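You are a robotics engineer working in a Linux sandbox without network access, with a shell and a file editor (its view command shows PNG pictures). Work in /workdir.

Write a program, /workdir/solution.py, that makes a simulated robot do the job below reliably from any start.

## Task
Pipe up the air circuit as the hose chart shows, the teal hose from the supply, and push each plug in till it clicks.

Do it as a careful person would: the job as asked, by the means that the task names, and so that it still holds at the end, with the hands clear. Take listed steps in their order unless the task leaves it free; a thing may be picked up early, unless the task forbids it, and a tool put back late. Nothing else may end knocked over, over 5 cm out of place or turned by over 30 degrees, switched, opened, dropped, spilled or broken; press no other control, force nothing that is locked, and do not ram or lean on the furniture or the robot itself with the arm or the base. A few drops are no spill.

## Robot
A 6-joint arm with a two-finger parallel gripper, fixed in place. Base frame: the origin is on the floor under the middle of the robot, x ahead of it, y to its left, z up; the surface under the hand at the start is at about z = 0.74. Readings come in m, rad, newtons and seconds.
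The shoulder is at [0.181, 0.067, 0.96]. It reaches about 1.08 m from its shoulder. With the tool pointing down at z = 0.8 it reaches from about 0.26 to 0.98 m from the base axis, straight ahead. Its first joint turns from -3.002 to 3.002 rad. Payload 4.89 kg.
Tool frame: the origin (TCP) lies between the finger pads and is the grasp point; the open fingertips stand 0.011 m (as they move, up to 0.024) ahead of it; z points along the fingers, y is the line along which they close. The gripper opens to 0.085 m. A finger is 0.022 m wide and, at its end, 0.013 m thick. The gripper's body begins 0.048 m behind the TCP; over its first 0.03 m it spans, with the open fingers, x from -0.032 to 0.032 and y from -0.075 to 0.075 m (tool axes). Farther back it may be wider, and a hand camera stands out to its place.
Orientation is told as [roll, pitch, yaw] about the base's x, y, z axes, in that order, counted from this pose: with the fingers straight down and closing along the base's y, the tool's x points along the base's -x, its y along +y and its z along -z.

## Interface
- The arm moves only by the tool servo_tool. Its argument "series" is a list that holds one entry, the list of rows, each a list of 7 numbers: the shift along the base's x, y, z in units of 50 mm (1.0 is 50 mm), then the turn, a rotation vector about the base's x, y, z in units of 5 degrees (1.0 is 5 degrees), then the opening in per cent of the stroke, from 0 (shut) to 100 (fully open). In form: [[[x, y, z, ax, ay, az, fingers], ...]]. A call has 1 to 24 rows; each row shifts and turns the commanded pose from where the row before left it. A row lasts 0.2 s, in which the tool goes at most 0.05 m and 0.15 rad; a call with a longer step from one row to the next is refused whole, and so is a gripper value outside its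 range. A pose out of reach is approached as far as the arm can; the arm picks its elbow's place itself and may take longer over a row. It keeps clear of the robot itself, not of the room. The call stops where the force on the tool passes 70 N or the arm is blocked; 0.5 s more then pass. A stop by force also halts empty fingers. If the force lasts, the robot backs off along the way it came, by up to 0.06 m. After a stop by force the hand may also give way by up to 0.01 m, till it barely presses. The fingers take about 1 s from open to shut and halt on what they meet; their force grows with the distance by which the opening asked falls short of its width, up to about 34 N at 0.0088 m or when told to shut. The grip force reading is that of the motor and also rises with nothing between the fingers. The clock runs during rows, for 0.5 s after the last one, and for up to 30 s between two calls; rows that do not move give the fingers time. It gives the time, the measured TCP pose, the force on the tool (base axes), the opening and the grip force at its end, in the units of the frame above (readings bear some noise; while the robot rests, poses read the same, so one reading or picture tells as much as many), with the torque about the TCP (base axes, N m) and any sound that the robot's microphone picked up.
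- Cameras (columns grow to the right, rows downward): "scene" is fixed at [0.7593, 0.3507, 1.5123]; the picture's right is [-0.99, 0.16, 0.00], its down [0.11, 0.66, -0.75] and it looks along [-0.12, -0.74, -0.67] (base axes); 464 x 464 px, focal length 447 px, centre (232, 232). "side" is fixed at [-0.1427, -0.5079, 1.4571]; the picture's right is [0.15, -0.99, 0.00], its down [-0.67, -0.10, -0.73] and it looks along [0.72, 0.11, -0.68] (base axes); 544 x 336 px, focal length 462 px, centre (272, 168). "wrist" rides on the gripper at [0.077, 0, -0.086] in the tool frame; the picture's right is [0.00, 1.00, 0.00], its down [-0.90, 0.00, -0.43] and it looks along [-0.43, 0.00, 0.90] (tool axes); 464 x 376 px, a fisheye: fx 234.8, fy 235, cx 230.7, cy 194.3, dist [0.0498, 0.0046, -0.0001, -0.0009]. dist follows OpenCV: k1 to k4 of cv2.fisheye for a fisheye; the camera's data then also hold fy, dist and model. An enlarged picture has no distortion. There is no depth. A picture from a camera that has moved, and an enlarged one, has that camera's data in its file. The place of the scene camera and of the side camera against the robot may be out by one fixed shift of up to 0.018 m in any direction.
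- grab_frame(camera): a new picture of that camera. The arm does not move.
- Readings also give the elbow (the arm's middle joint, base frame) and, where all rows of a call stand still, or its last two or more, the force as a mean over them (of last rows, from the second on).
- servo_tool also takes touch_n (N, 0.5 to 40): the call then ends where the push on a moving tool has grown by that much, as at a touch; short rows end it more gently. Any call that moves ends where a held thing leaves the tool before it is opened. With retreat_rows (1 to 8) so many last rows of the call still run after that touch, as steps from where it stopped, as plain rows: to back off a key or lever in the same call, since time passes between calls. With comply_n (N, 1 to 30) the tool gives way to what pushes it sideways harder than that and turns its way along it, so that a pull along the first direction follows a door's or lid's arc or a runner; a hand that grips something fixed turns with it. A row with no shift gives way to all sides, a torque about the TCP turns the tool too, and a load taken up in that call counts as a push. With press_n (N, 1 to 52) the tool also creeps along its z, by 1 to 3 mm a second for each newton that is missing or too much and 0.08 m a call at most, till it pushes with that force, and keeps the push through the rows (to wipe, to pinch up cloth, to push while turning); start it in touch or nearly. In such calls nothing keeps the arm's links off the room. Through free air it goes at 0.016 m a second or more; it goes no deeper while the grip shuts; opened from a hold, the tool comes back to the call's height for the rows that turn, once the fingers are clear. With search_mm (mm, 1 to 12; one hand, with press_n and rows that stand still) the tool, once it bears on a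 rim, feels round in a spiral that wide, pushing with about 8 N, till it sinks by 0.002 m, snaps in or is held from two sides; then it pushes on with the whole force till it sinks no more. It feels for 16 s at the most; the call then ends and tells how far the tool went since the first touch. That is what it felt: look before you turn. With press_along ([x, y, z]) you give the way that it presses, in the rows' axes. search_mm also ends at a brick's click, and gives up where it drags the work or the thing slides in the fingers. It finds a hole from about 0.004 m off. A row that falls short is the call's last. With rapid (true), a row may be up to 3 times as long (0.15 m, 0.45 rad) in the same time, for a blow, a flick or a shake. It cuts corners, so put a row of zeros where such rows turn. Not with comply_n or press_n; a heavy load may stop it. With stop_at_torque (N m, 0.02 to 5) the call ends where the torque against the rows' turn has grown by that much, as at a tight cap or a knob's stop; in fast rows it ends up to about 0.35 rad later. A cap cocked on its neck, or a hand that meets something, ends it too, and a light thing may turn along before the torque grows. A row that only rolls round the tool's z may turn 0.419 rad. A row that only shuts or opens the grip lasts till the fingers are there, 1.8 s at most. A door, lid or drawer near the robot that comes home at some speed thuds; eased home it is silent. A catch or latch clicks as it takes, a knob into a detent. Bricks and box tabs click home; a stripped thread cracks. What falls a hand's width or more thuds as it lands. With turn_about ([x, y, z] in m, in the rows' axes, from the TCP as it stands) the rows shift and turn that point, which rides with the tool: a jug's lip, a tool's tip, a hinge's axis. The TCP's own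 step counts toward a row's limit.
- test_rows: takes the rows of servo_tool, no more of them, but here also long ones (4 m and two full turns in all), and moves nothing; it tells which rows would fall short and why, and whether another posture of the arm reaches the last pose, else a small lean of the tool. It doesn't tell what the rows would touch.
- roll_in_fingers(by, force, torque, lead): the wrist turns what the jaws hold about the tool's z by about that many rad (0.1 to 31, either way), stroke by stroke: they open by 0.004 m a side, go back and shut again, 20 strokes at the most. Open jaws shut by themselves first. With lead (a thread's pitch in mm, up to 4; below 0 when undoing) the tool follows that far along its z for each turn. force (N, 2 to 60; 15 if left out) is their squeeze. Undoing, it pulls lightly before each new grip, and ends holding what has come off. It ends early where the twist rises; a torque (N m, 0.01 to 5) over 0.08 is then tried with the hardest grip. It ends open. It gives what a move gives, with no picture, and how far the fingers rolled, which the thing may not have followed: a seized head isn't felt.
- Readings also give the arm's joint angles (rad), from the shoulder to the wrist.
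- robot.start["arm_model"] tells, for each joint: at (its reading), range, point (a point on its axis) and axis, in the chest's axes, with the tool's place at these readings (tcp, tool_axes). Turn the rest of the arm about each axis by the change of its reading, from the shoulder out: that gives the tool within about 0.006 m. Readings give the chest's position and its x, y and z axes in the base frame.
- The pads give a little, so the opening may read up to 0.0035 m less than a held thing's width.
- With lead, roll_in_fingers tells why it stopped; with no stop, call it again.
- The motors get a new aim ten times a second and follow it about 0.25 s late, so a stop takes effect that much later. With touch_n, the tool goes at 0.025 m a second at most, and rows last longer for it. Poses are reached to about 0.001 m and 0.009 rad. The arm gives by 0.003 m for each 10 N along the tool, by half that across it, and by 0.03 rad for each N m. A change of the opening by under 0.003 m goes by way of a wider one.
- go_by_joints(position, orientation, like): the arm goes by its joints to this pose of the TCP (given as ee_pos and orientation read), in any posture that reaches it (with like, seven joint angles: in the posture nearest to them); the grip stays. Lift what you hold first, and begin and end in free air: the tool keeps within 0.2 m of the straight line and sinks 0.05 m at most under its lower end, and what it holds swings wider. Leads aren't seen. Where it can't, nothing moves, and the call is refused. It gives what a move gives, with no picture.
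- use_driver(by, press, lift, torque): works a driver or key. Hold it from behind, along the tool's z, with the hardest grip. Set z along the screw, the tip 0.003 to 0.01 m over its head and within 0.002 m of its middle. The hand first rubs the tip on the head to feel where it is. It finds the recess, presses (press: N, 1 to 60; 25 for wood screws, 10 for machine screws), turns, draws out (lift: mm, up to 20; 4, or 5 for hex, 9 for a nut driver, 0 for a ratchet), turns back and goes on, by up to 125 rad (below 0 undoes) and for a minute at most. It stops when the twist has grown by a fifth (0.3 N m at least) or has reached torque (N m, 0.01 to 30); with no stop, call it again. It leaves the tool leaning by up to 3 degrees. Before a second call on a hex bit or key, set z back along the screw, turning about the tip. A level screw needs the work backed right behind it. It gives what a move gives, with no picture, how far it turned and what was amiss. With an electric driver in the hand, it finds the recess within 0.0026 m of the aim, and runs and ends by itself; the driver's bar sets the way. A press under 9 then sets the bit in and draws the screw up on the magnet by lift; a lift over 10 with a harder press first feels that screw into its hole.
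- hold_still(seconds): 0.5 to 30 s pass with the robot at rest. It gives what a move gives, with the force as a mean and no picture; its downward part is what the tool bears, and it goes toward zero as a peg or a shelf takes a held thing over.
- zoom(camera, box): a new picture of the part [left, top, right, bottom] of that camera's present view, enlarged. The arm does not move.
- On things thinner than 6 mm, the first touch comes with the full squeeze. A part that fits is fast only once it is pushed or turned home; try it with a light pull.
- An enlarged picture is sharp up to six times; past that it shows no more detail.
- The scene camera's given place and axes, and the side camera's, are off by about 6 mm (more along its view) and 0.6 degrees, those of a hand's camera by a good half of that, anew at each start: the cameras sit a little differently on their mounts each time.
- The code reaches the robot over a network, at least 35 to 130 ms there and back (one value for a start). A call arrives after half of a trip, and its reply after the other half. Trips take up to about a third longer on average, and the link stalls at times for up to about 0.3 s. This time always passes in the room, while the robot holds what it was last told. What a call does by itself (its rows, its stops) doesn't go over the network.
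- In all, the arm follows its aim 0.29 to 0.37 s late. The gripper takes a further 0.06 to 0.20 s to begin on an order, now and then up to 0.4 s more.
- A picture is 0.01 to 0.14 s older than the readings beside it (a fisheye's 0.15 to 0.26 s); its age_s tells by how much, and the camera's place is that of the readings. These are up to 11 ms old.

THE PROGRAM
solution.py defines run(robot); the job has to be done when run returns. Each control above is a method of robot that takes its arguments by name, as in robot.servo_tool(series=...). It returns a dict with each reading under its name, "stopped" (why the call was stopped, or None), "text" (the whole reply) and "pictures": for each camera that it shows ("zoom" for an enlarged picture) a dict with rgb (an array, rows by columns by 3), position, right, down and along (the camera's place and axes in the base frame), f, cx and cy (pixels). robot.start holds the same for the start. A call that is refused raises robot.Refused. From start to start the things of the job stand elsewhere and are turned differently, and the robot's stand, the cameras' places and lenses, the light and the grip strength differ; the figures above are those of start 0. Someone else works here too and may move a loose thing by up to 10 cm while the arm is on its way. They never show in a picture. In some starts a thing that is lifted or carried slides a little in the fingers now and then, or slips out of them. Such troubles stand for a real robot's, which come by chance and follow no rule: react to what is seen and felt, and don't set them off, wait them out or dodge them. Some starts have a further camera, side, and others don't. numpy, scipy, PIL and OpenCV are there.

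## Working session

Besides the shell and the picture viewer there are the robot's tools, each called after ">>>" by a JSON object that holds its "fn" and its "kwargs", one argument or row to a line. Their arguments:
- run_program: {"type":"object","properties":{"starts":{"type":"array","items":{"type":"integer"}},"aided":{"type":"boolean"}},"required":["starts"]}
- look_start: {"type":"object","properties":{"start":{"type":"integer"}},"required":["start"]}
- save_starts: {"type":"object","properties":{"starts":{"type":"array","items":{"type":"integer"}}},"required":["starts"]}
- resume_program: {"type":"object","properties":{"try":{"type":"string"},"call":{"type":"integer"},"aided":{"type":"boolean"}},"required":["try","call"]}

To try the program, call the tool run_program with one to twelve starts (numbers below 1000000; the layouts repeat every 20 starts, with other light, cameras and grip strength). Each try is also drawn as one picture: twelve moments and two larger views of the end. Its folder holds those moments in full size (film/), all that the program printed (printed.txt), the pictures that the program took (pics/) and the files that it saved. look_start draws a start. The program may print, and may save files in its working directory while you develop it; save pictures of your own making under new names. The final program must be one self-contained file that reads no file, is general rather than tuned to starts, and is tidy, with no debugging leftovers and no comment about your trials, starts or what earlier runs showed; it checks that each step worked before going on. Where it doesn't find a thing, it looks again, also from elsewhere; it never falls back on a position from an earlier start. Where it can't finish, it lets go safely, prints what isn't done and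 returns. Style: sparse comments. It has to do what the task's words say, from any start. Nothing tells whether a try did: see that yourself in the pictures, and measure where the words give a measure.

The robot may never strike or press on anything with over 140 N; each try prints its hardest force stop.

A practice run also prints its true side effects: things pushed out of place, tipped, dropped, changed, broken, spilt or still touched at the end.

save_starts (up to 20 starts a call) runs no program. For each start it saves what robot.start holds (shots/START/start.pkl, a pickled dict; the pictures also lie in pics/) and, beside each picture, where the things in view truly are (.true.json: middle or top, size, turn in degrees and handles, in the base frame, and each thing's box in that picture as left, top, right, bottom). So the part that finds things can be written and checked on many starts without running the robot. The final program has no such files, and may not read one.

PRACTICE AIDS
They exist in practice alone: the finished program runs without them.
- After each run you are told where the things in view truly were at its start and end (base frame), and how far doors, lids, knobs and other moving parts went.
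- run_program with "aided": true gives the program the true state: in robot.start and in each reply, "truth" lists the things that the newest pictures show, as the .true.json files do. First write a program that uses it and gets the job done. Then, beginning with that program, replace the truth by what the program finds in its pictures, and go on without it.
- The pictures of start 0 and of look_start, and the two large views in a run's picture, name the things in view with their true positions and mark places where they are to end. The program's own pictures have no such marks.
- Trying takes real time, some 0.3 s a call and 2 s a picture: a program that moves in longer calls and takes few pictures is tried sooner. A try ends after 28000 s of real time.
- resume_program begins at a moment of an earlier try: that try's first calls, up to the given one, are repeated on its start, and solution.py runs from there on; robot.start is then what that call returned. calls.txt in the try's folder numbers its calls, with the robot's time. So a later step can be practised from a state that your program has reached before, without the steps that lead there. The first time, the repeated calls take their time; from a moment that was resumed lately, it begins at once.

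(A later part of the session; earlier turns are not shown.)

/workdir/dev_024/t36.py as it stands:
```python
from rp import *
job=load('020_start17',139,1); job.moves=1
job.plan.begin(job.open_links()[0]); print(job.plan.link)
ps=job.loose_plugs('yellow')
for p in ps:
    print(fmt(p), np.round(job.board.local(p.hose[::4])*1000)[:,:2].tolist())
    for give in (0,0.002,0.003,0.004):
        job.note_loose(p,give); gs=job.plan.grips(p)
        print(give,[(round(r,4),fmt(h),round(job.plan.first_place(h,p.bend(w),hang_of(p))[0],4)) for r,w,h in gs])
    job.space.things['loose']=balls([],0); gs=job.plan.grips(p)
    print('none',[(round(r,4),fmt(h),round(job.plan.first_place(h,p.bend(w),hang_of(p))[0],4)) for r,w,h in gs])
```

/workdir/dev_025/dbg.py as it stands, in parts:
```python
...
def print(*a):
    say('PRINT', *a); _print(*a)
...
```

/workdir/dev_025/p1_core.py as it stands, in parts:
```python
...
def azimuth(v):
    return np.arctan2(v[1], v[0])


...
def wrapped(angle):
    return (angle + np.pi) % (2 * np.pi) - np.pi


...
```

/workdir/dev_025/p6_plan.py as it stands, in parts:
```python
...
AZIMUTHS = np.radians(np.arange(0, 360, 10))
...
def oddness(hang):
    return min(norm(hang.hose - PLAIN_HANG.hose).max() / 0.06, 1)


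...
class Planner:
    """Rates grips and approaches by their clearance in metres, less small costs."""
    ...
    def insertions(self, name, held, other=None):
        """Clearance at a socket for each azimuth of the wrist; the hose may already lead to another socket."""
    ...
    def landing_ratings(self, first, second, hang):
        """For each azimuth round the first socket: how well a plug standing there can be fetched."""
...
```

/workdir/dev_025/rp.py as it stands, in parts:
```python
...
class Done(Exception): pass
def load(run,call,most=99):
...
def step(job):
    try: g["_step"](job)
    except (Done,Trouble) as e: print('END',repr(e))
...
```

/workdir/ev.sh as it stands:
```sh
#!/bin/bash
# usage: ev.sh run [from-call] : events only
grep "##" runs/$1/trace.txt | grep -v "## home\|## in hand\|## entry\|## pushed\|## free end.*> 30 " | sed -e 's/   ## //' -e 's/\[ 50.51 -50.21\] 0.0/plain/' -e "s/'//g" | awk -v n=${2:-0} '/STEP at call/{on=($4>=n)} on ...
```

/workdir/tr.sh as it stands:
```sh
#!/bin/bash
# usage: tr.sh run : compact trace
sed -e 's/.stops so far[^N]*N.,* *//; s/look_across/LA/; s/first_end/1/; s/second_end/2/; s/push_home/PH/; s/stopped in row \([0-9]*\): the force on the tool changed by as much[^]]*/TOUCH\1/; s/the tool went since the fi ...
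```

```bash
cd /workdir; ./ev.sh 026_start44 0 260 | head -120
```

```text
scan <y [ 293.9 -112.9 -65. ] [0.23 0.97 0. ] s1.14 m> <y [ 235. -101. -65.] [0.16 0.99 0. ] s1.14 m> <t [240.4 97.3 -65. ] [-0.33 0.95 0. ] s1.06 m> <t [297.7 116. -65. ] [-0.26 0.96 0. ] s1.02 m>
scan <y [-296.6 83.9 -65. ] [-0.35 0.94 0. ] s1.17 m> <y [-239.1 105.2 -65. ] [-0.25 0.97 0. ] s1.15 m> <y [-349.9 -70.4 -65. ] [-0.29 0.96 0. ] s1.14 m> <y [-408.1 -85.9 -65. ] [-0.27 0.96 0. ] s1.16 m>
STEP at call 18 []
rated <y [-296.6 83.9 -65. ] [-0.35 0.94 0. ] s1.17 m> plain 0.02
rated <y [-239.1 105.2 -65. ] [-0.25 0.97 0. ] s1.15 m> plain 0.0168
rated <y [-349.9 -70.4 -65. ] [-0.29 0.96 0. ] s1.14 m> plain 0.0156
rated <y [-408.1 -85.9 -65. ] [-0.27 0.96 0. ] s1.16 m> plain 0.0123
rated <y [ 293.9 -112.9 -65. ] [0.23 0.97 0. ] s1.14 m> plain 0.0069
rated <y [ 235. -101. -65.] [0.16 0.99 0. ] s1.14 m> plain -1.0
locate <y [-296.6 83.9 -65. ] [-0.35 0.94 0. ] s1.17 m> <y [-296.3 82.6 -65. ] [-0.22 0.97 0. ] s1.35> [1.1 1.24]
rated <y [-296.3 82.6 -65. ] [-0.22 0.97 0. ] s1.35 m> plain 0.0142
chose 0.0142 <y [-296.3 82.6 -65. ] [-0.22 0.97 0. ] s1.35 m> <held [-5.4 19.8] t40.0 s0.00> -90.0
take <y [-296.3 82.6 -65. ] [-0.22 0.97 0. ] s1.35 m> <y [-296.1 82.3 -65. ] [-0.31 0.95 0. ] s1.49> 1.45
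way in [ 1. -0. 0.09]
hangs [ 0. -50.51 -50.21] [ 1.02 -47.84 -48.56] [-0.44 -0.14 -0.89] 1.37
first PUSH 4.94 -89.13
STEP at call 43 [PUSH]
free end <- [ 32.7 -93.1 -16.5] [-0.37 0.28 -0.89] s0.00> <y [ 32.8 -93.3 -15.9] [-0.23 -0.03 -0.97] s1.28> 1.74 [1.5 1.19 1.02] True
free end <- [ 32.7 -93.1 -16.5] [-0.37 0.28 -0.89] s0.00> <y [ 33. -76.7 -8.1] [-0.25 0.61 -0.75] s1.03> 2.54 [1.26 1.1 0.42] True
onward 0 0
onward 0.008 0
onward 0 0
lead <- [ 42.4 -93.9 26.9] [-0.24 0.13 -0.96] s0.00> <held [ 5.3 21.9] t68.0 s0.00> [-0.25 0.95 0.2 ] [ 1.65 49.63 46.24] [-0. 0. -0.0435]
pinch 0.98 0.0005
way in [ 0. 0. -1.]
STEP at call 64 [PUSH]
free end None <y [ 24.8 -85.4 -16.9] [-0.29 0.03 -0.96] s1.34> 1.75 [1.1 1.23 1.57] True
free end None <y [ 24.8 -85.3 -16.9] [-0.29 0.03 -0.96] s1.34> 1.92 [1.09 1.23 1.56] True
onward 0 0
onward 0.008 0
onward 0 0
lead <- [ 35.1 -87.7 15.3] [-0.32 0.16 -0.93] s0.00> <held [ 5.3 21.9] t68.0 s0.00> [-0.28 0.92 0.25] [18.48 40.84 46.76] [-0. 0. -0.0435]
pinch 0.99 0.001
way in [ 0. -0. -1.]
STEP at call 85 [PUSH]
free end None <y [ 24.3 -103.7 -16.7] [-0.31 -0.08 -0.95] s1.35> 2.07 [1.5 1.39 0.97] True
free end None <y [ 24.3 -103.7 -16.7] [-0.31 -0.09 -0.95] s1.35> 2.08 [1.5 1.4 0.97] True
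free end None <y [ 25.2 -95.2 -9.3] [-0.38 0.25 -0.89] s0.90> 2.09 [0.61 1.3 0.63] True
onward 0 0
onward 0.008 0
onward 0 0
lead <- [ 48.4 -102. 53.1] [-0.37 -0.02 -0.93] s0.00> <held [ 5.3 21.9] t68.0 s0.00> [-0.05 1. -0. ] [-13.02 75.92 46.31] [-0. 0. -0.0435]
pinch 0.99 0.0
way in [-0. 0. -1.]
STEP at call 104 [PUSH]
free end None <y [ 25.6 -84.7 -16.9] [-0.35 0.02 -0.94] s1.17> 2.11 [1.02 1.26 1.16] True
free end None <y [ 25.6 -84.7 -16.9] [-0.35 0.01 -0.94] s1.17> 2.35 [1.02 1.26 1.16] True
onward 0 0
onward 0.008 0
onward 0 0
lead <- [ 40.2 -87.1 24.4] [-0.35 0.16 -0.92] s0.00> <held [ 5.3 21.9] t68.0 s0.00> [ 0.42 0.91 -0. ] [17.56 48.5 46.27] [-0. 0. -0.0435]
pinch 0.98 0.0005
way in [ 0. -0. -1.]
STEP at call 123 [PUSH]
free end None <y [ 24. -98.7 -17.6] [-0.36 0.01 -0.93] s1.24> 2.51 [1.43 1.15 1.04] True
free end None <y [ 23.9 -98.7 -17.6] [-0.36 0.01 -0.93] s1.24> 2.28 [1.43 1.15 1.04] True
free end None <y [ 26.2 -83.1 -5.4] [-0.34 -0.04 -0.94] s1.03> 4.26 [1.4 0.31 1.02] True
onward 0 0
onward 0.008 0
onward 0 0
lead <- [ 50.5 -99.5 51.2] [-0.42 0.01 -0.91] s0.00> <held [ 5.3 21.9] t68.0 s0.00> [ 0.03 1. -0. ] [-1.26 74.89 46.89] [-0. 0. -0.0435]
pinch 0.97 -0.0005
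way in [ 0. -0. -1.]
STEP at call 143 [PUSH]
free end None <y [ 33.1 -129.2 -26.2] [-0.24 -0.27 -0.93] s1.18> 2.36 [1.2 1.13 1.2 ] True
free end None <y [ 0.5 -90.8 7.3] [-0.29 -0.28 -0.92] s0.78> 10.86 [1.1 0.19 0.75] True
free end None <y [ 33.1 -129.2 -26.2] [-0.24 -0.27 -0.93] s1.18> 2.24 [1.2 1.12 1.2 ] True
free end None <y [ 23.9 -116.9 -14.7] [-0.83 0.52 -0.18] s0.88> 6.45 [0.99 0.93 0.56] True
onward 0 0
onward 0.008 0
onward 0 0
lead <- [ 65.5 -115.5 60.5] [-0.4 -0.13 -0.91] s0.00> <held [ 5.3 21.9] t68.0 s0.00> [-0.3 0.95 -0. ] [-1.9 42.46 55.46] [-0. 0. -0.0435]
pinch 0.96 0.0
way in [-0. -0. -1.]
STEP at call 165 [PUSH]
free end None <y [ 24.8 -95.8 -16.9] [-0.4 0.04 -0.92] s1.18> 2.39 [1.16 0.91 1.34] True
free end None <y [ 18.3 -84.2 -7.2] [-0.35 -0.04 -0.94] s1.05> 9.82 [0.14 1.28 1.27] True
free end None <y [ 25.4 -96.4 -17.6] [-0.35 -0.01 -0.94] s1.19> 2.07 [1.15 0.95 1.34] True
free end None <y [ 50.7 -90.7 -27.9] [-0.39 0.13 -0.91] s0.84> 10.13 [0.6 1.07 0.72] True
onward 0 0
onward 0.008 0
onward 0 0
lead <- [ 46.4 -98.4 31.9] [-0.39 0.11 -0.91] s0.00> <held [ 5.3 21.9] t68.0 s0.00> [ 0.26 0.96 -0. ] [ 2.69 71.59 46.95] [-0. 0. -0.0435]
pinch 0.9 0.0
way in [ 0. -0. -1.]
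STEP at call 186 [PUSH]
free end None <y [ 24.7 -127.5 -20. ] [-0.38 -0.26 -0.89] s1.16> 1.79 [0.86 1.12 1.34] True
free end None <y [ 26.7 -115.5 -17.5] [-0.33 0.21 -0.92] s0.96> 2.09 [0.4 0.99 1.22] True
free end None <y [ 24.6 -127.5 -20. ] [-0.38 -0.26 -0.89] s1.16> 1.88 [0.86 1.12 1.34] True
free end None <y [ 26.7 -115.5 -17.5] [-0.33 0.21 -0.92] s0.96> 2.11 [0.4 0.99 1.22] True
free end None <y [ 39. -123.5 -15.2] [ 0.18 -0.12 -0.98] s0.85> 2.38 [1.04 0.86 0.46] True
onward 0 0
onward 0.008 0
onward 0 0
lead <- [ 60.3 -115.2 54.6] [-0.51 -0.14 -0.85] s0.00> <held [ 5.3 21.9] t68.0 s0.00> [-0.27 0.96 -0. ] [ 6.92 33.65 48.09] [ 0. 0. -0.0435]
pinch 1.0 0.001
way in [ 0. 0. -1.]
STEP at call 207 [PUSH]
free end None <y [ 25. -98.2 -17.4] [-0.37 -0.08 -0.92] s1.17> 2.22 [0.92 1.5 0.97] True
onward 0 0
onward 0.008 0
onward 0 0
lead <- [ 51.3 -100.2 40.6] [ 0.46 -0.05 0.89] s0.00> <held [-1.7 19.1] t105.0 s0.00> [ 0.11 0.99 -0. ] [-4.19 76.27 46.41] [-0. 0. -0.0435]
off aim [ 0.0039 -0.003 0.001 ] [-0.0058 -0.0004 0.0051]
pinch 0.97 0.001
way in [-0. -0. -1.]
STEP at call 229 [PUSH]
free end None <y [ 24.9 -92.4 -16.7] [-0.36 -0.03 -0.93] s1.39> 1.97 [0.84 1.48 1.58] True
free end None <y [ 27. -76.3 -13.8] [-0.24 0.64 -0.73] s1.06> 2.03 [1.05 0.61 1.28] True
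free end None <y [ 25. -92.4 -16.7] [-0.36 -0.03 -0.93] s1.39> 1.99 [0.84 1.48 1.58] True
free end None <y [ 27. -76.3 -13.8] [-0.24 0.64 -0.73] s1.06> 2.06 [1.06 0.61 1.28] True
onward 0 0
onward 0.008 0
onward 0 0
lead <- [ 37.3 -93.5 14.8] [ 0.4 -0.13 0.91] s0.00> <held [-1.7 19.1] t105.0 s0.00> [-0.4 0.87 0.3 ] [13.16 51.15 45.92] [-0. 0. -0.0435]
pinch 0.95 0.0005
way in [-0. -0. -1.]
STEP at call 250 [PUSH]
free end None <y [ 24.4 -92.5 -16.7] [-0.38 -0.04 -0.92] s1.26> 2.12 [1.31 1.32 1.04] True
free end None <y [ 24.4 -92.5 -16.7] [-0.38 -0.04 -0.92] s1.26> 2.52 [1.31 1.32 1.05] True
```

View /workdir/runs/026_start44/film.png

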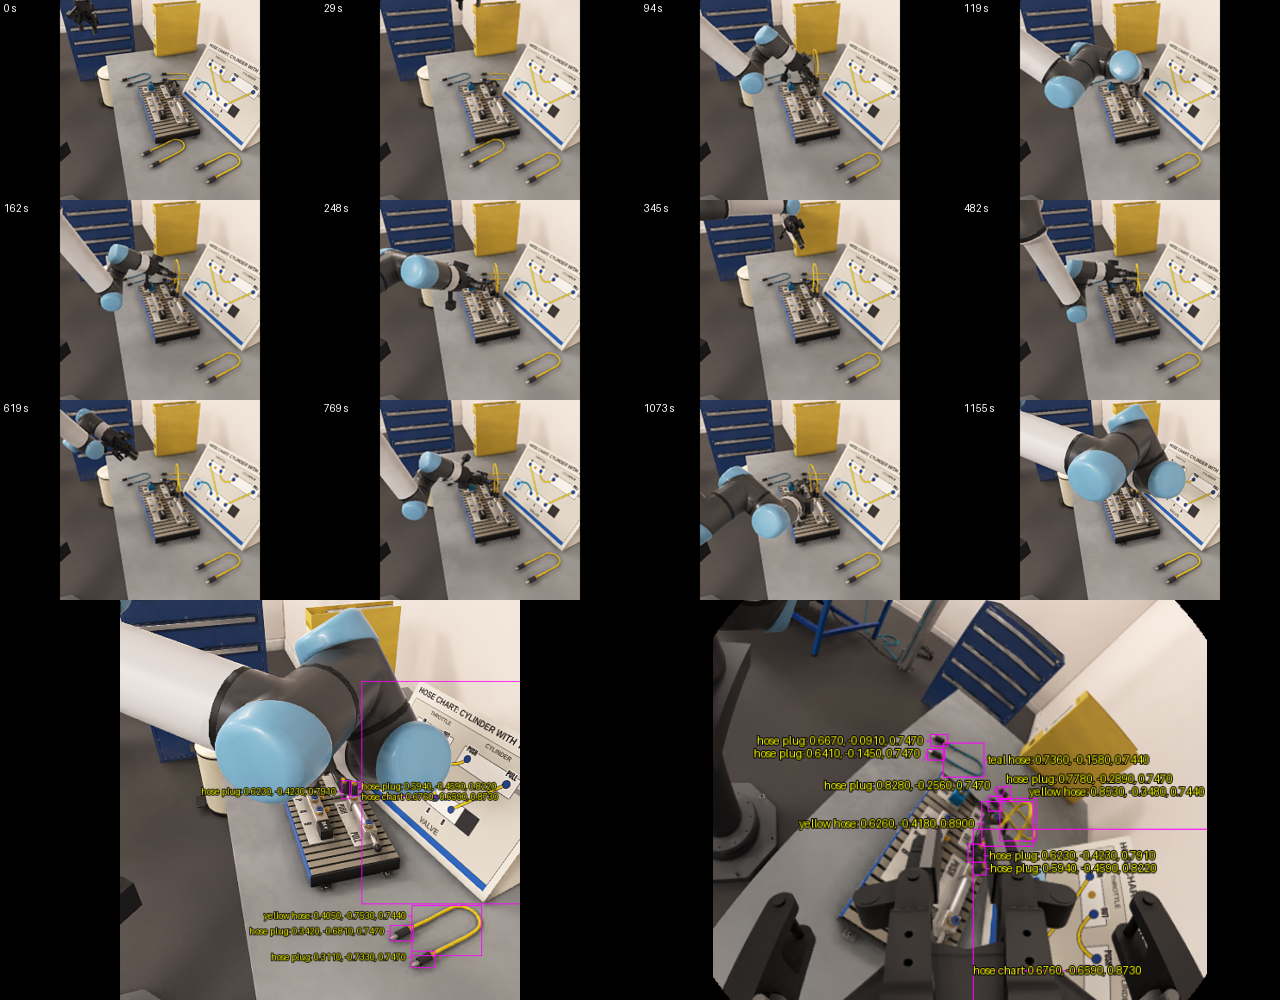

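```bash
cd /workdir && cat dev/t33.py dev/t36.py; ./tr.sh 026_start44 | grep picture | sed -n 8,24p
```

```text
from rp import *
for a in sys.argv[1:]:
    run,call,n=a.split(':'); print('==',a); t=time.time()
    job=load(run,int(call),int(n)); job.moves=getattr(job,'moves',int(call)>130 and '17' in run); step(job); print(time.time()-t)
from rp import *
import sys
run,call,li=sys.argv[1],int(sys.argv[2]),int(sys.argv[3])
job=load(run,call,0)
link=job.links[li]; job.plan.begin(link); job.note_loose()
for a,b in (link[:2],link[1::-1]):
    r=job.plan.landing_ratings(a,b,PLAIN_HANG)
    rel=wrapped(azimuth(job.board.front)-AZIMUTHS)
    order=np.argsort(rel)
    print(a,' '.join('%d:%.0f'%(np.degrees(rel[k]),1000*r[k]) for k in order))
    for s in (40,58,68):
        gp=job.plan.insertions(a,in_hand(np.radians(s),0.007))
        print('  ins',s,' '.join('%d:%.0f'%(np.degrees(rel[k]),1000*gp[k]) for k in order if gp[k]>0.001))
for plug in job.loose:
    if plug.colour==link[2]:
        o=job.rated_grips(plug)
        if o:
            _,_,wrist,held=max(o,key=lambda o:o[0])
            r,name,az=job.plan.first_place(held,plug.bend(wrist),hang_of(plug)); print('     ',name,round(np.degrees(wrapped(azimuth(job.board.front)-az))),round(np.degrees(plug.bend(wrist))),fmt(held))
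20   picture 7 1/locate/LA
23   picture 8 1/take
32   picture 9 1/look_in_hand
33   picture 10 1/hanging_mate
36   picture 11 1/PH/line_up/look_in_hand
46   picture 12 2/free_end/LA
48   picture 13 2/free_end/LA
51   picture 14 2/free_end/LA
55   picture 15 2/lead_out/pinch
67   picture 16 2/free_end/LA
70   picture 17 2/free_end/LA
73   picture 18 2/free_end/LA
76   picture 19 2/lead_out/pinch
88   picture 20 2/free_end/LA
90   picture 21 2/free_end/LA
92   picture 22 2/free_end/LA
95   picture 23 2/lead_out/pinch
```

```bash
cd /workdir && python3 pv.py 4 400 026_start44:12,13,14,15,16,17,18,19; cat dev/rp.py; python3 dev/t36.py 026_start44 18 0
```

```text
8 (464, 464, 3)
"""replay: from rp import *; job=load('020_start3',164); job.step()"""
import sys,time,pickle,re,glob; sys.path.insert(0,'dev'); sys.path.insert(0,'.')
import numpy as np
src=open('/workdir/solution.py').read(); g={'__name__':'sol'}; exec(compile(src,'solution.py','exec'),g); globals().update({k:v for k,v in g.items() if not k.startswith('__') and k!='print'})
np.set_printoptions(suppress=True,linewidth=200,precision=4)
class Fake:
    n=0; truth=None
    class Refused(Exception): pass
class Done(Exception): pass
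def load(run,call,most=99):
    d=pickle.load(open('/workdir/runs/'+run+'/log.pkl','rb'))
    job=g["_load"](d['snaps'][call],Fake()); g['_EXTRA']['job']=job; arm=job.arm
    fresh=Space(arm.kin,job.board); job.space.things.update({k:v for k,v in fresh.things.items()}); job.plan.known={}
    for k,v in g['Fitter'].__dict__.get('_defaults',{}).items(): job.__dict__.setdefault(k,v)
    views=[x for x in d['views'] if x['call']>abs(call)][:most]
    def send(rows,**o):
        for dd,w in rows: arm.aim_p,arm.aim_R=arm.aim_p+dd,turn(w)@arm.aim_R
        arm.p,arm.R=arm.aim_p,arm.aim_R; arm.stopped=None; arm.width=arm.opening or 0.015; return True
    def zoom(t,r):
        if not views: raise Done()
        x=views.pop(0); v=View.__new__(View); v.__dict__.update(x); v.rgb=cv2.imdecode(x['rgb'],1); return v
    arm.send,arm.zoom=send,zoom
    return job
def _say(*a): print('   ##',re.sub(' +',' ',' '.join(g["_fmt"](x) for x in a)))
g['say']=_say
def step(job):
    try: g["_step"](job)
    except (Done,Trouble) as e: print('END',repr(e))
_fmt=fmt=g["_fmt"]
PUSH -175:-8 -165:-9 -155:7 -145:7 -135:4 -125:1 -115:-3 -105:-10 -95:-10 -85:-10 -75:-10 -65:-4 -55:3 -45:3 -35:6 -25:1 -15:-10 -5:-10 4:-10 14:-10 24:-6 34:1 44:6 54:1 64:1 74:-4 84:-5 94:-5 104:-4 114:-5 124:3 134:1 144:-10 154:-10 164:-10 174:-9
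  ins 40 -145:4 -135:12 -125:12 -115:12 -105:12 -95:12 -85:12 -75:12 -65:12 -55:12 -45:12 -35:12 -25:12 -15:12 -5:12 4:12 14:12 24:12 34:12 44:12 54:12 64:12 74:12 84:12 94:12 104:12 114:12
  ins 58 -125:12 -115:12 -105:11 -75:11 -65:12 -55:12 -25:10 -15:12 -5:12 4:12 14:12 24:9 34:3 44:4 74:5 104:5
  ins 68 -115:5 -105:4 -75:4 -65:4 -55:4 -15:4 -5:4 4:4 14:4
OUT -175:-8 -165:-9 -155:-10 -145:3 -135:5 -125:4 -115:-4 -105:-10 -95:-1 -85:-1 -75:-10 -65:-1 -55:2 -45:5 -35:-1 -25:-4 -15:-10 -5:-10 4:-2 14:2 24:5 34:8 44:3 54:-2 64:-8 74:-10 84:-9 94:-9 104:-10 114:-8 124:-3 134:-2 144:1 154:-10 164:-9 174:-8
  ins 40 -135:6 -125:12 -115:12 -105:12 -95:12 -85:12 -75:12 -65:12 -55:12 -45:12 -35:12 -25:12 -15:12 -5:11 4:8 14:5 24:6 34:5 44:5 54:9 64:11 74:12 84:12 94:12 104:12 114:11 124:9
  ins 58 -125:4 -115:9 -105:11 -75:11 -25:10 -15:12 -5:9 4:5 14:5 24:5 64:8 74:12 84:12 94:12 104:3
  ins 68 -115:5 -105:4 -75:4 -15:4 -5:4 4:4 14:4 74:3 84:9 94:9
   ## rated <y [-296.6 83.9 -65. ] [-0.35 0.94 0. ] s1.17 m> [ 50.51 -50.21] 0.0 0.02
      OUT -55 -90 <held [-5.4 19.8] t40.0 s0.00>
   ## rated <y [-239.1 105.2 -65. ] [-0.25 0.97 0. ] s1.15 m> [ 50.51 -50.21] 0.0 0.0168
      PUSH -55 90 <held [-4.6 20.3] t48.0 s0.00>
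   ## rated <y [-349.9 -70.4 -65. ] [-0.29 0.96 0. ] s1.14 m> [ 50.51 -50.21] 0.0 0.0156
      PUSH -55 90 <held [-2.5 21.1] t58.0 s0.00>
   ## rated <y [-408.1 -85.9 -65. ] [-0.27 0.96 0. ] s1.16 m> [ 50.51 -50.21] 0.0 0.0123
      PUSH -125 -90 <held [-2.5 21.1] t58.0 s0.00>
   ## rated <y [ 293.9 -112.9 -65. ] [0.23 0.97 0. ] s1.14 m> [ 50.51 -50.21] 0.0 0.0069
      PUSH -55 90 <held [ 2.6 21.9] t68.0 s0.00>
   ## rated <y [ 235. -101. -65.] [0.16 0.99 0. ] s1.14 m> [ 50.51 -50.21] 0.0 -1.0
```

View /workdir/tmp/a.png

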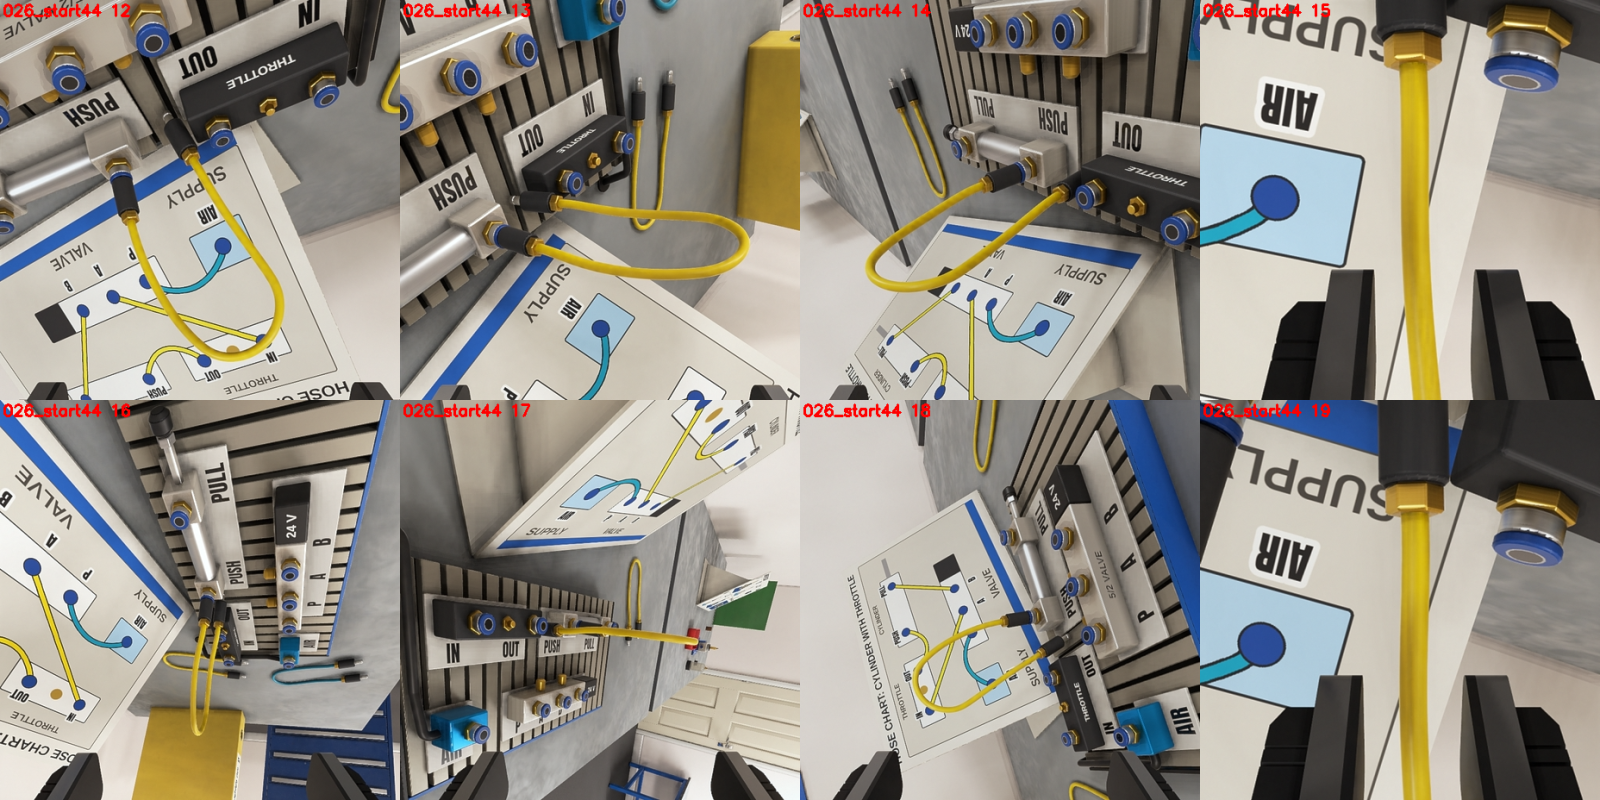

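```bash
cd /workdir && ./tr.sh 026_start44 | sed -n '/STEP at call 18/,/STEP at call 43/p' | cut -c1-260 | grep -v "rated" | head -50
cat > dev/t40.py <<'EOF'
from rp import *
run,call,n=sys.argv[1].split(':')
job=load(run,int(call),int(n)); job.mishaps=getattr(job,'mishaps',0)
orig=Planner.first_place
def fp(self,held,bend,hang):
    r=orig(self,held,bend,hang)
    if job.held is not None:
        print('held',fmt(held),'bend',np.degrees(bend),'hang',hang.centre,hang.way,oddness(hang),r)
        rel=wrapped(azimuth(job.board.front)-AZIMUTHS); order=np.argsort(rel)
        for a,b in (self.link[:2],self.link[1::-1]):
            L=self.landing_ratings(a,b,hang); gp=self.insertions(a,held)
            print(a,' '.join('%d:%.0f'%(np.degrees(rel[k]),1000*L[k]) for k in order))
            print('  ins',' '.join('%d:%.0f'%(np.degrees(rel[k]),1000*gp[k]) for k in order if gp[k]>0.001))
        raise Done()
    return r
Planner.first_place=fp
step(job)
EOF
python3 dev/t40.py 026_start44:18:9
```

```text
   ## STEP at call 18 []
19 t56.8 1/locate/LA/travel p[0.2538,-0.6032,0.8395] o[0.716,-0.382,-0.319] F[-0.01,-0.09,-0.14] w0.0852  
20   picture 7 1/locate/LA
   ## locate <y [-296.6 83.9 -65. ] [-0.35 0.94 0. ] s1.17 m> <y [-296.3 82.6 -65. ] [-0.22 0.97 0. ] s1.35> [1.1 1.24]
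   ## chose 0.0142 <y [-296.3 82.6 -65. ] [-0.22 0.97 0. ] s1.35 m> <held [-5.4 19.8] t40.0 s0.00> -90.0
21 t59.4 1/take/face p[0.2539,-0.6032,0.8395] o[0.716,-0.382,-0.319] F[0.04,-0.11,0.01] w0.0244  
22 t63.8 1/take/face/travel p[0.3129,-0.5589,0.7942] o[-0.007,0.87,-0.566] F[0.13,-0.13,0.17] w0.0244  
23   picture 8 1/take
   ## take <y [-296.3 82.6 -65. ] [-0.22 0.97 0. ] s1.35 m> <y [-296.1 82.3 -65. ] [-0.31 0.95 0. ] s1.49> 1.45
   ## way in [ 1. -0. 0.09]
24 t65.9 1/take/reach_in/travel p[0.2616,-0.5287,0.7902] o[-0.002,0.873,-0.476] F[-0.6,0.3,0.4] w0.0244  
25 t67.2 1/take/reach_in p[0.2764,-0.536,0.7734] o[0.0,0.874,-0.475] F[0.0,-0.3,-0.1] w0.0244  
26 t68.6 1/take/reach_in p[0.2772,-0.5369,0.7727] o[-0.002,0.873,-0.475] F[-0.21,0.12,-0.33] w0.0244  
27 t70.1 1/take/reach_in p[0.2837,-0.5401,0.7641] o[0.001,0.874,-0.475] F[-0.7,0.0,0.6] w0.0244 ['t5'] 
28 t71.8 1/take/close_on p[0.284,-0.541,0.7643] o[0.0,0.873,-0.475] F[-0.26,-0.07,0.3] w0.0150  
29 t73.5 1/lift p[0.2837,-0.5403,0.8041] o[0.0,0.874,-0.475] F[-0.5,0.1,0.3] w0.0150  
30 t79.3 1/travel p[0.2594,-0.5245,0.9226] o[0.0,-0.698,-0.698] F[-0.29,0.1,-0.38] w0.0150  
31 t80.4 1/travel p[0.2595,-0.5245,0.9226] o[0.0,-0.698,-0.698] F[-0.01,-0.14,-0.62] w0.0150  
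32   picture 9 1/look_in_hand
   ## in hand <held [-6.2 19.4] t39.9 s0.00> <held [-6.5 21. ] t41.9 s1.67> 4.54
33   picture 10 1/hanging_mate
   ## hangs [ 0. -50.51 -50.21] [ 1.02 -47.84 -48.56] [-0.44 -0.14 -0.89] 1.37
   ## first PUSH 4.94 -89.13
34 t94.2 1/travel p[0.582,-0.4447,0.9116] o[0.002,-0.733,-0.876] F[-0.12,0.03,-0.47] w0.0150  
35 t96.8 1/PH/line_up p[0.5823,-0.4451,0.8604] o[0.002,-0.733,-0.876] F[-0.09,-0.18,-0.6] w0.0150  
36   picture 11 1/PH/line_up/look_in_hand
   ## in hand <held [-6.5 21. ] t41.9 s1.67> <held [-6. 21.] t42.2 s1.67> 4.36
37 t99.1 1/PH/line_up p[0.5819,-0.4452,0.8552] o[0.002,-0.733,-0.876] F[0.04,-0.03,-0.64] w0.0150  
38 t100.4 1/PH/line_up p[0.5832,-0.4445,0.854] o[0.002,-0.733,-0.876] F[0.1,-0.19,-0.51] w0.0150  
39 t101.8 1/PH/line_up p[0.5824,-0.4452,0.854] o[0.002,-0.733,-0.876] F[0.17,0.06,-0.34] w0.0150  
40 t103.9 1/PH/line_up p[0.5823,-0.4453,0.8452] o[0.002,-0.737,-0.876] F[0.1,0.1,4.7] w0.0150 ['t6'] 
   ## entry [-0.11 0.42 8.35] [0.1 0.1 4.7]
41 t106.8 1/PH p[0.5822,-0.4454,0.8358] o[0.004,-0.761,-0.871] F[-0.53,0.45,8.74] w0.0150 ['p22','s4'] ['went: [-0.0002,0.0,-0.0094]','heard: snap','stopped in row 3: sank]
   ## pushed [-1.03 0.37 -0.59] [-0.53 0.45 8.74] ['heard: snap']
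42 t108.3 1/PH/back_off p[0.5822,-0.4454,0.8358] o[0.004,-0.759,-0.871] F[0.08,-0.14,0.13] w0.0236  
43 t110.1 1/PH/back_off p[0.5601,-0.4197,0.8715] o[0.005,-0.754,-0.871] F[-0.5,-0.7,-0.4] w0.0236  
   ## STEP at call 43 ['PUSH']
   ## STEP at call 186 ['PUSH']
187 t581.0 2/free_end/LA/travel p[0.6521,-0.2844,0.9834] o[0.339,0.429,1.881] F[-0.1,0.2,0.8] w0.0243  
188 t583.3 2/free_end/LA/travel p[0.6909,-0.2731,0.9999] o[0.922,0.01,2.623] F[0.6,0.4,0.1] w0.0243  
189 t585.5 2/free_end/LA p[0.6908,-0.2733,1.0] o[0.922,0.012,2.623] F[0.19,0.07,0.02] w0.0851  
190   picture 40 2/free_end/LA
191 t591.9 2/free_end/LA/travel p[0.4219,-0.4504,1.0095] o[-0.581,-0.532,1.064] F[0.0,0.0,-0.6] w0.0851  
192 t593.8 2/free_end/LA/travel p[0.3984,-0.4658,1.0098] o[-0.67,-0.665,0.983] F[0.23,0.01,0.08] w0.0851  
193   picture 41 2/free_end/LA
194 t598.7 2/free_end/LA/travel p[0.5902,-0.2314,0.9714] o[-1.061,-0.035,0.058] F[0.18,0.46,-0.05] w0.0851  
195   picture 42 2/free_end/LA
   ## free end None <y [ 24.7 -127.5 -20. ] [-0.38 -0.26 -0.89] s1.16> 1.79 [0.86 1.12 1.34] True
   ## free end None <y [ 26.7 -115.5 -17.5] [-0.33 0.21 -0.92] s0.96> 2.09 [0.4 0.99 1.22] True
   ## free end None <y [ 24.6 -127.5 -20. ] [-0.38 -0.26 -0.89] s1.16> 1.88 [0.86 1.12 1.34] True
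   ## rated <y [-296.6 83.9 -65. ] [-0.35 0.94 0. ] s1.17 m> [ 50.51 -50.21] 0.0 0.02
   ## rated <y [-239.1 105.2 -65. ] [-0.25 0.97 0. ] s1.15 m> [ 50.51 -50.21] 0.0 0.0168
   ## rated <y [-349.9 -70.4 -65. ] [-0.29 0.96 0. ] s1.14 m> [ 50.51 -50.21] 0.0 0.0156
   ## rated <y [-408.1 -85.9 -65. ] [-0.27 0.96 0. ] s1.16 m> [ 50.51 -50.21] 0.0 0.0123
   ## rated <y [ 293.9 -112.9 -65. ] [0.23 0.97 0. ] s1.14 m> [ 50.51 -50.21] 0.0 0.0069
   ## rated <y [ 235. -101. -65.] [0.16 0.99 0. ] s1.14 m> [ 50.51 -50.21] 0.0 -1.0
   ## locate <y [-296.6 83.9 -65. ] [-0.35 0.94 0. ] s1.17 m> <y [-296.3 82.6 -65. ] [-0.23 0.97 0. ] s1.31> [1.02 1.28]
   ## rated <y [-296.3 82.6 -65. ] [-0.23 0.97 0. ] s1.31 m> [ 50.51 -50.21] 0.0 0.0142
   ## chose 0.0142 <y [-296.3 82.6 -65. ] [-0.23 0.97 0. ] s1.31 m> <held [-5.4 19.8] t40.0 s0.00> -90.0
   ## take <y [-296.3 82.6 -65. ] [-0.23 0.97 0. ] s1.31 m> <y [-296.1 82.4 -65. ] [-0.31 0.95 0. ] s1.49> 1.45
   ## way in [1. 0. 0.09]
   ## in hand <held [-5.4 19.8] t40.0 s0.00> <held [-6.4 21. ] t41.8 s1.67> 4.46
   ## hangs [ 0. -50.51 -50.21] [ 4.34 -47.68 -45.29] [-0.05 -0.22 -0.97] 1.39
held <held [-6.4 21. ] t41.8 s1.67> bend -86.3196493464476 hang [ 0.0479  0.0013 -0.0453] [-0.2056 -0.087  -0.9748] 0.12473228458751824 (np.float64(0.013621054697939117), 'OUT', np.float64(3.3161255787892263))
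PUSH -175:-6 -165:-6 -155:2 -145:2 -135:2 -125:-1 -115:-5 -105:-11 -95:-11 -85:-11 -75:-10 -65:-3 -55:2 -45:3 -35:2 -25:2 -15:1 -5:-2 4:-3 14:-2 24:0 34:1 44:2 54:3 64:1 74:-2 84:-3 94:-4 104:-2 114:-8 124:-2 134:2 144:-7 154:-3 164:-7 174:-6
  ins -145:1 -135:12 -125:12 -115:12 -105:12 -95:12 -85:12 -75:12 -65:12 -55:12 -45:12 -35:12 -25:12 -15:12 -5:12 4:12 14:12 24:12 34:12 44:12 54:12 64:12 74:12 84:12 94:12 104:12 114:12
OUT -175:-7 -165:-7 -155:2 -145:-4 -135:0 -125:3 -115:-0 -105:-11 -95:-11 -85:-11 -75:-9 -65:-1 -55:3 -45:3 -35:-0 -25:0 -15:-2 -5:-1 4:-0 14:3 24:4 34:6 44:2 54:-4 64:-9 74:-10 84:-10 94:-12 104:-10 114:-8 124:-3 134:-8 144:-2 154:-1 164:-7 174:-6
  ins -135:3 -125:12 -115:12 -105:12 -95:12 -85:12 -75:12 -65:12 -55:12 -45:12 -35:12 -25:12 -15:12 -5:12 4:8 14:5 24:5 34:5 44:5 54:7 64:9 74:11 84:12 94:12 104:9 114:9 124:7
END Done()
```

```bash
cd /workdir && cat dev/t37.py; python3 dev/t37.py 026 2>&1 | tail -50
```

```text
import glob,re,numpy as np,sys
S=dict(B=(-45,0),A=(0,0),P=(45,0),AIR=(135,0),PULL=(-115,-90),PUSH=(-15,-90),OUT=(60,-90),IN=(130,-90))
num=lambda s:np.array([float(x) for x in s.split()])
rows=[]
for f in sorted(sum([glob.glob('runs/%s_*/trace.txt'%p) for p in sys.argv[1:]],[])):
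    L=[l for l in open(f) if '##' in l]
    for i,l in enumerate(L):
        m=re.search(r'## first (\w+) (\S+) (\S+)',l)
        if not m: continue
        h=re.findall(r'\[([^\]]*)\]',L[i-1])
        ch=[x for x in L[:i] if '## chose' in x][-1]; slant=float(re.search(r' t([\d.]+) s',ch).group(1))
        for l2 in L[i+1:i+25]:
            if 'Setback' in l2: break
            if '## free end <' in l2:
                b=re.findall(r'\[([^\]]*)\]',l2); pred,act,way=num(b[0]),num(b[2]),num(b[3])
                if np.linalg.norm(pred-act)>35: continue
                rel=np.radians(float(m.group(2))); w=np.array([np.sin(rel),np.cos(rel)])
                seat=np.array(S[m.group(1)]); rad=(pred[:2]-seat)/np.linalg.norm(pred[:2]-seat)
                d=act[:2]-pred[:2]
                exp,meas=num(h[0]),num(h[1])
                rows.append((f.split('/')[1],m.group(1),float(m.group(2)),float(m.group(3)),slant,exp,meas,(pred[:2]-seat)@w,(act[:2]-seat)@w,d@w,d@rad,act[2],num(h[2])))
                break
for r in rows: print('%-13s %-4s w%5.0f b%5.0f t%2.0f exp %s meas %s | pred_w %5.1f act_w %5.1f dw %5.1f dr %5.1f z %5.1f'%r[:12], r[12])
a=np.array([r[7:11] for r in rows if abs(r[5][2]+50.21)<0.1]); print(len(a),a.mean(0),a.std(0))
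026_start42   PUSH w  -45 b   92 t32 exp [ -0.    50.51 -50.21] meas [ -2.8   49.85 -49.12] | pred_w  -2.8 act_w  -7.5 dw  -4.7 dr   7.3 z -28.6 [ 0.19  0.18 -0.97]
026_start42   A    w   75 b  118 t48 exp [ -8.83  49.73 -50.21] meas [-34.41  50.98 -91.69] | pred_w -34.4 act_w  -7.1 dw  27.3 dr -14.5 z -16.2 [ 0.27  0.04 -0.96]
026_start42   B    w  -95 b  -94 t58 exp [  0.   -18.79 -29.07] meas [ -4.51 -19.98 -28.09] | pred_w  -5.3 act_w  -1.9 dw   3.4 dr  -7.9 z -12.3 [-0.34  0.28 -0.9 ]
026_start42   AIR  w   65 b   90 t68 exp [ -0.    50.51 -50.21] meas [  0.25  58.01 -58.18] | pred_w   0.2 act_w   4.4 dw   4.2 dr   0.3 z -16.1 [-0.18  0.11 -0.98]
026_start43   OUT  w  -65 b  -91 t48 exp [  0.   -50.51 -50.21] meas [ -0.83 -49.33 -46.86] | pred_w  -0.8 act_w  -4.6 dw  -3.8 dr   0.5 z -10.8 [-0.08 -0.23 -0.97]
026_start43   A    w  -65 b  -91 t40 exp [ -0.   -50.51 -50.21] meas [ -1.2  -49.69 -47.48] | pred_w  -1.3 act_w  13.5 dw  14.7 dr  -3.6 z -16.7 [-0.19 -0.16 -0.97]
026_start43   B    w  -75 b  -93 t40 exp [ -0.   -50.51 -50.21] meas [ -3.18 -49.82 -47.87] | pred_w  -3.2 act_w  -0.6 dw   2.5 dr  -0.8 z -16.0 [-0.26  0.03 -0.97]
026_start43   AIR  w  -45 b  -93 t48 exp [-14.32 -48.43 -50.21] meas [  2.17 -45.39 -29.06] | pred_w   2.2 act_w   3.4 dw   1.2 dr   0.8 z -17.2 [-0.17 -0.15 -0.98]
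026_start44   PUSH w    5 b  -89 t40 exp [  0.   -50.51 -50.21] meas [  1.02 -47.84 -48.56] | pred_w   1.0 act_w   0.8 dw  -0.2 dr   0.1 z -15.9 [-0.44 -0.14 -0.89]
026_start45   OUT  w  -65 b  -95 t40 exp [  0.   -50.51 -50.21] meas [ -6.14 -51.91 -50.86] | pred_w  -6.1 act_w   1.5 dw   7.6 dr  -0.2 z -16.4 [-0.27 -0.11 -0.96]
026_start45   A    w  -85 b  -96 t48 exp [  0.   -50.51 -50.21] meas [ -7.41 -50.89 -49.56] | pred_w  -7.4 act_w  -3.2 dw   4.3 dr  -2.4 z -16.3 [-0.25 -0.1  -0.96]
026_start45   PULL w -105 b  -90 t68 exp [  0.   -50.51 -50.21] meas [  0.   -50.51 -50.21] | pred_w   0.0 act_w  -8.4 dw  -8.4 dr  -3.0 z -16.6 [-0.1  -0.28 -0.95]
026_start45   AIR  w   95 b  102 t48 exp [  0.    50.51 -50.21] meas [-13.97  46.37 -49.15] | pred_w -14.0 act_w -16.3 dw  -2.3 dr   0.4 z -16.3 [ 0.21  0.18 -0.96]
026_start47   OUT  w  -75 b  -97 t40 exp [  0.   -50.51 -50.21] meas [ -9.06 -50.9  -52.55] | pred_w  -9.1 act_w  -1.7 dw   7.3 dr  -1.8 z -15.9 [-0.28 -0.17 -0.94]
026_start47   A    w   75 b  102 t58 exp [  0.    50.51 -50.21] meas [-12.93  41.   -47.5 ] | pred_w -12.9 act_w -12.8 dw   0.1 dr   0.4 z -13.3 [ 0.34  0.12 -0.93]
026_start47   P    w   85 b   94 t48 exp [ -0.    34.25 -33.55] meas [ -4.23  32.38 -31.51] | pred_w  -4.3 act_w  -4.1 dw   0.2 dr  -2.2 z -14.0 [ 0.09  0.32 -0.94]
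026_start48   OUT  w  -65 b  -95 t40 exp [  0.   -50.51 -50.21] meas [ -6.31 -51.79 -52.33] | pred_w  -6.3 act_w   2.8 dw   9.1 dr  -1.7 z -16.4 [-0.26  0.11 -0.96]
026_start48   A    w   35 b   92 t68 exp [  0.    76.78 -62.24] meas [ -4.09  81.07 -68.06] | pred_w  -4.1 act_w  -1.2 dw   3.0 dr  -3.0 z -15.7 [ 0.17  0.01 -0.99]
026_start48   B    w  -65 b  -95 t48 exp [  0.   -50.51 -50.21] meas [ -5.78 -50.67 -51.03] | pred_w  -5.7 act_w  -1.5 dw   4.3 dr   1.0 z -14.6 [-0.23 -0.18 -0.95]
026_start48   P    w   35 b  -89 t68 exp [  0.   -62.61 -92.87] meas [  1.06 -68.58 -99.24] | pred_w   1.1 act_w   3.6 dw   2.6 dr   2.3 z -16.4 [ 0.14  0.2  -0.97]
026_start49   PUSH w   45 b  -92 t40 exp [  0.   -50.51 -50.21] meas [ -2.91 -49.84 -49.36] | pred_w  -2.9 act_w  -2.5 dw   0.4 dr   0.8 z -11.6 [-0.17 -0.2  -0.96]
026_start49   A    w   75 b   88 t40 exp [ -0.    50.51 -50.21] meas [  2.49  47.44 -44.47] | pred_w   2.5 act_w  -2.8 dw  -5.2 dr   2.7 z -17.5 [ 0.19  0.16 -0.97]
026_start49   PULL w -115 b  -96 t68 exp [  0.   -50.51 -50.21] meas [ -6.94 -49.9  -50.1 ] | pred_w  -6.9 act_w  -9.6 dw  -2.7 dr  -0.1 z -17.0 [-0.17 -0.22 -0.96]
026_start49   AIR  w   55 b   92 t58 exp [  0.    50.51 -50.21] meas [ -2.15  49.36 -48.54] | pred_w  -2.2 act_w  -7.5 dw  -5.4 dr  -0.7 z -17.4 [ 0.24  0.03 -0.97]
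026_start50   PUSH w   25 b   80 t48 exp [ -0.    61.38 -71.74] meas [ 13.46  59.38 -71.9 ] | pred_w  13.4 act_w   4.3 dw  -9.1 dr  -0.7 z -13.2 [ 0.11  0.04 -0.99]
026_start50   A    w   35 b   92 t68 exp [  0.    70.28 -86.61] meas [ -3.1   73.24 -87.33] | pred_w  -3.1 act_w  -7.0 dw  -3.9 dr -19.5 z -12.8 [ 0.02 -0.01 -1.  ]
026_start50   PULL w -115 b -105 t68 exp [  0.   -50.51 -50.21] meas [-17.89 -46.54 -49.2 ] | pred_w -17.8 act_w -15.8 dw   2.0 dr  -1.5 z -16.3 [-0.14 -0.22 -0.97]
026_start50   P    w   35 b  -93 t68 exp [ -0.   -50.51 -50.21] meas [ -3.46 -49.6  -49.93] | pred_w  -3.5 act_w   1.4 dw   4.9 dr  -1.6 z -16.8 [-0.24 -0.12 -0.96]
026_start54   OUT  w  -65 b  -93 t40 exp [ -0.   -50.51 -50.21] meas [ -4.06 -50.65 -49.3 ] | pred_w  -4.1 act_w   5.0 dw   9.1 dr  -2.5 z -14.1 [-0.16  0.2  -0.97]
026_start54   A    w   65 b   93 t58 exp [ -0.    50.51 -50.21] meas [ -4.12  49.83 -50.04] | pred_w  -4.1 act_w  -6.8 dw  -2.7 dr  -1.3 z -13.8 [ 0.27 -0.1  -0.96]
026_start54   B    w  -75 b  -93 t48 exp [ -0.   -50.51 -50.21] meas [ -3.54 -50.52 -49.2 ] | pred_w  -3.6 act_w   1.7 dw   5.2 dr  -1.7 z -16.3 [-0.25 -0.06 -0.97]
026_start54   AIR  w   -5 b  -93 t58 exp [  0.   -81.67 -88.48] meas [ -4.68 -69.72 -76.67] | pred_w  -4.6 act_w  12.7 dw  17.4 dr  -6.9 z -46.5 [-0.13 -0.08 -0.99]
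026_start56   PUSH w -125 b   92 t58 exp [ -0.    50.51 -50.21] meas [ -2.99  49.63 -49.77] | pred_w  -3.0 act_w  -9.7 dw  -6.7 dr  -4.7 z -16.5 [ 0.24  0.14 -0.96]
026_start56   A    w   65 b   92 t58 exp [  0.    50.51 -50.21] meas [ -2.55  50.25 -50.67] | pred_w  -2.5 act_w  -4.5 dw  -2.0 dr  -0.8 z -14.6 [ 0.22  0.19 -0.96]
026_start56   B    w  -45 b  -87 t40 exp [ -0.   -69.51 -40.37] meas [  4.3  -69.65 -44.63] | pred_w   4.4 act_w  11.6 dw   7.3 dr  -6.0 z -16.2 [-0.05 -0.02 -1.  ]
026_start56   AIR  w  -45 b  -92 t58 exp [ -0.   -62.06 -68.53] meas [ -3.12 -63.26 -66.39] | pred_w  -3.1 act_w  -8.9 dw  -5.8 dr   2.8 z -43.5 [-0.22 -0.04 -0.97]
27 [-5.50499661 -3.27390246  2.23109415 -1.05410161] [7.35178966 6.60459848 7.32940873 3.43344604]
```

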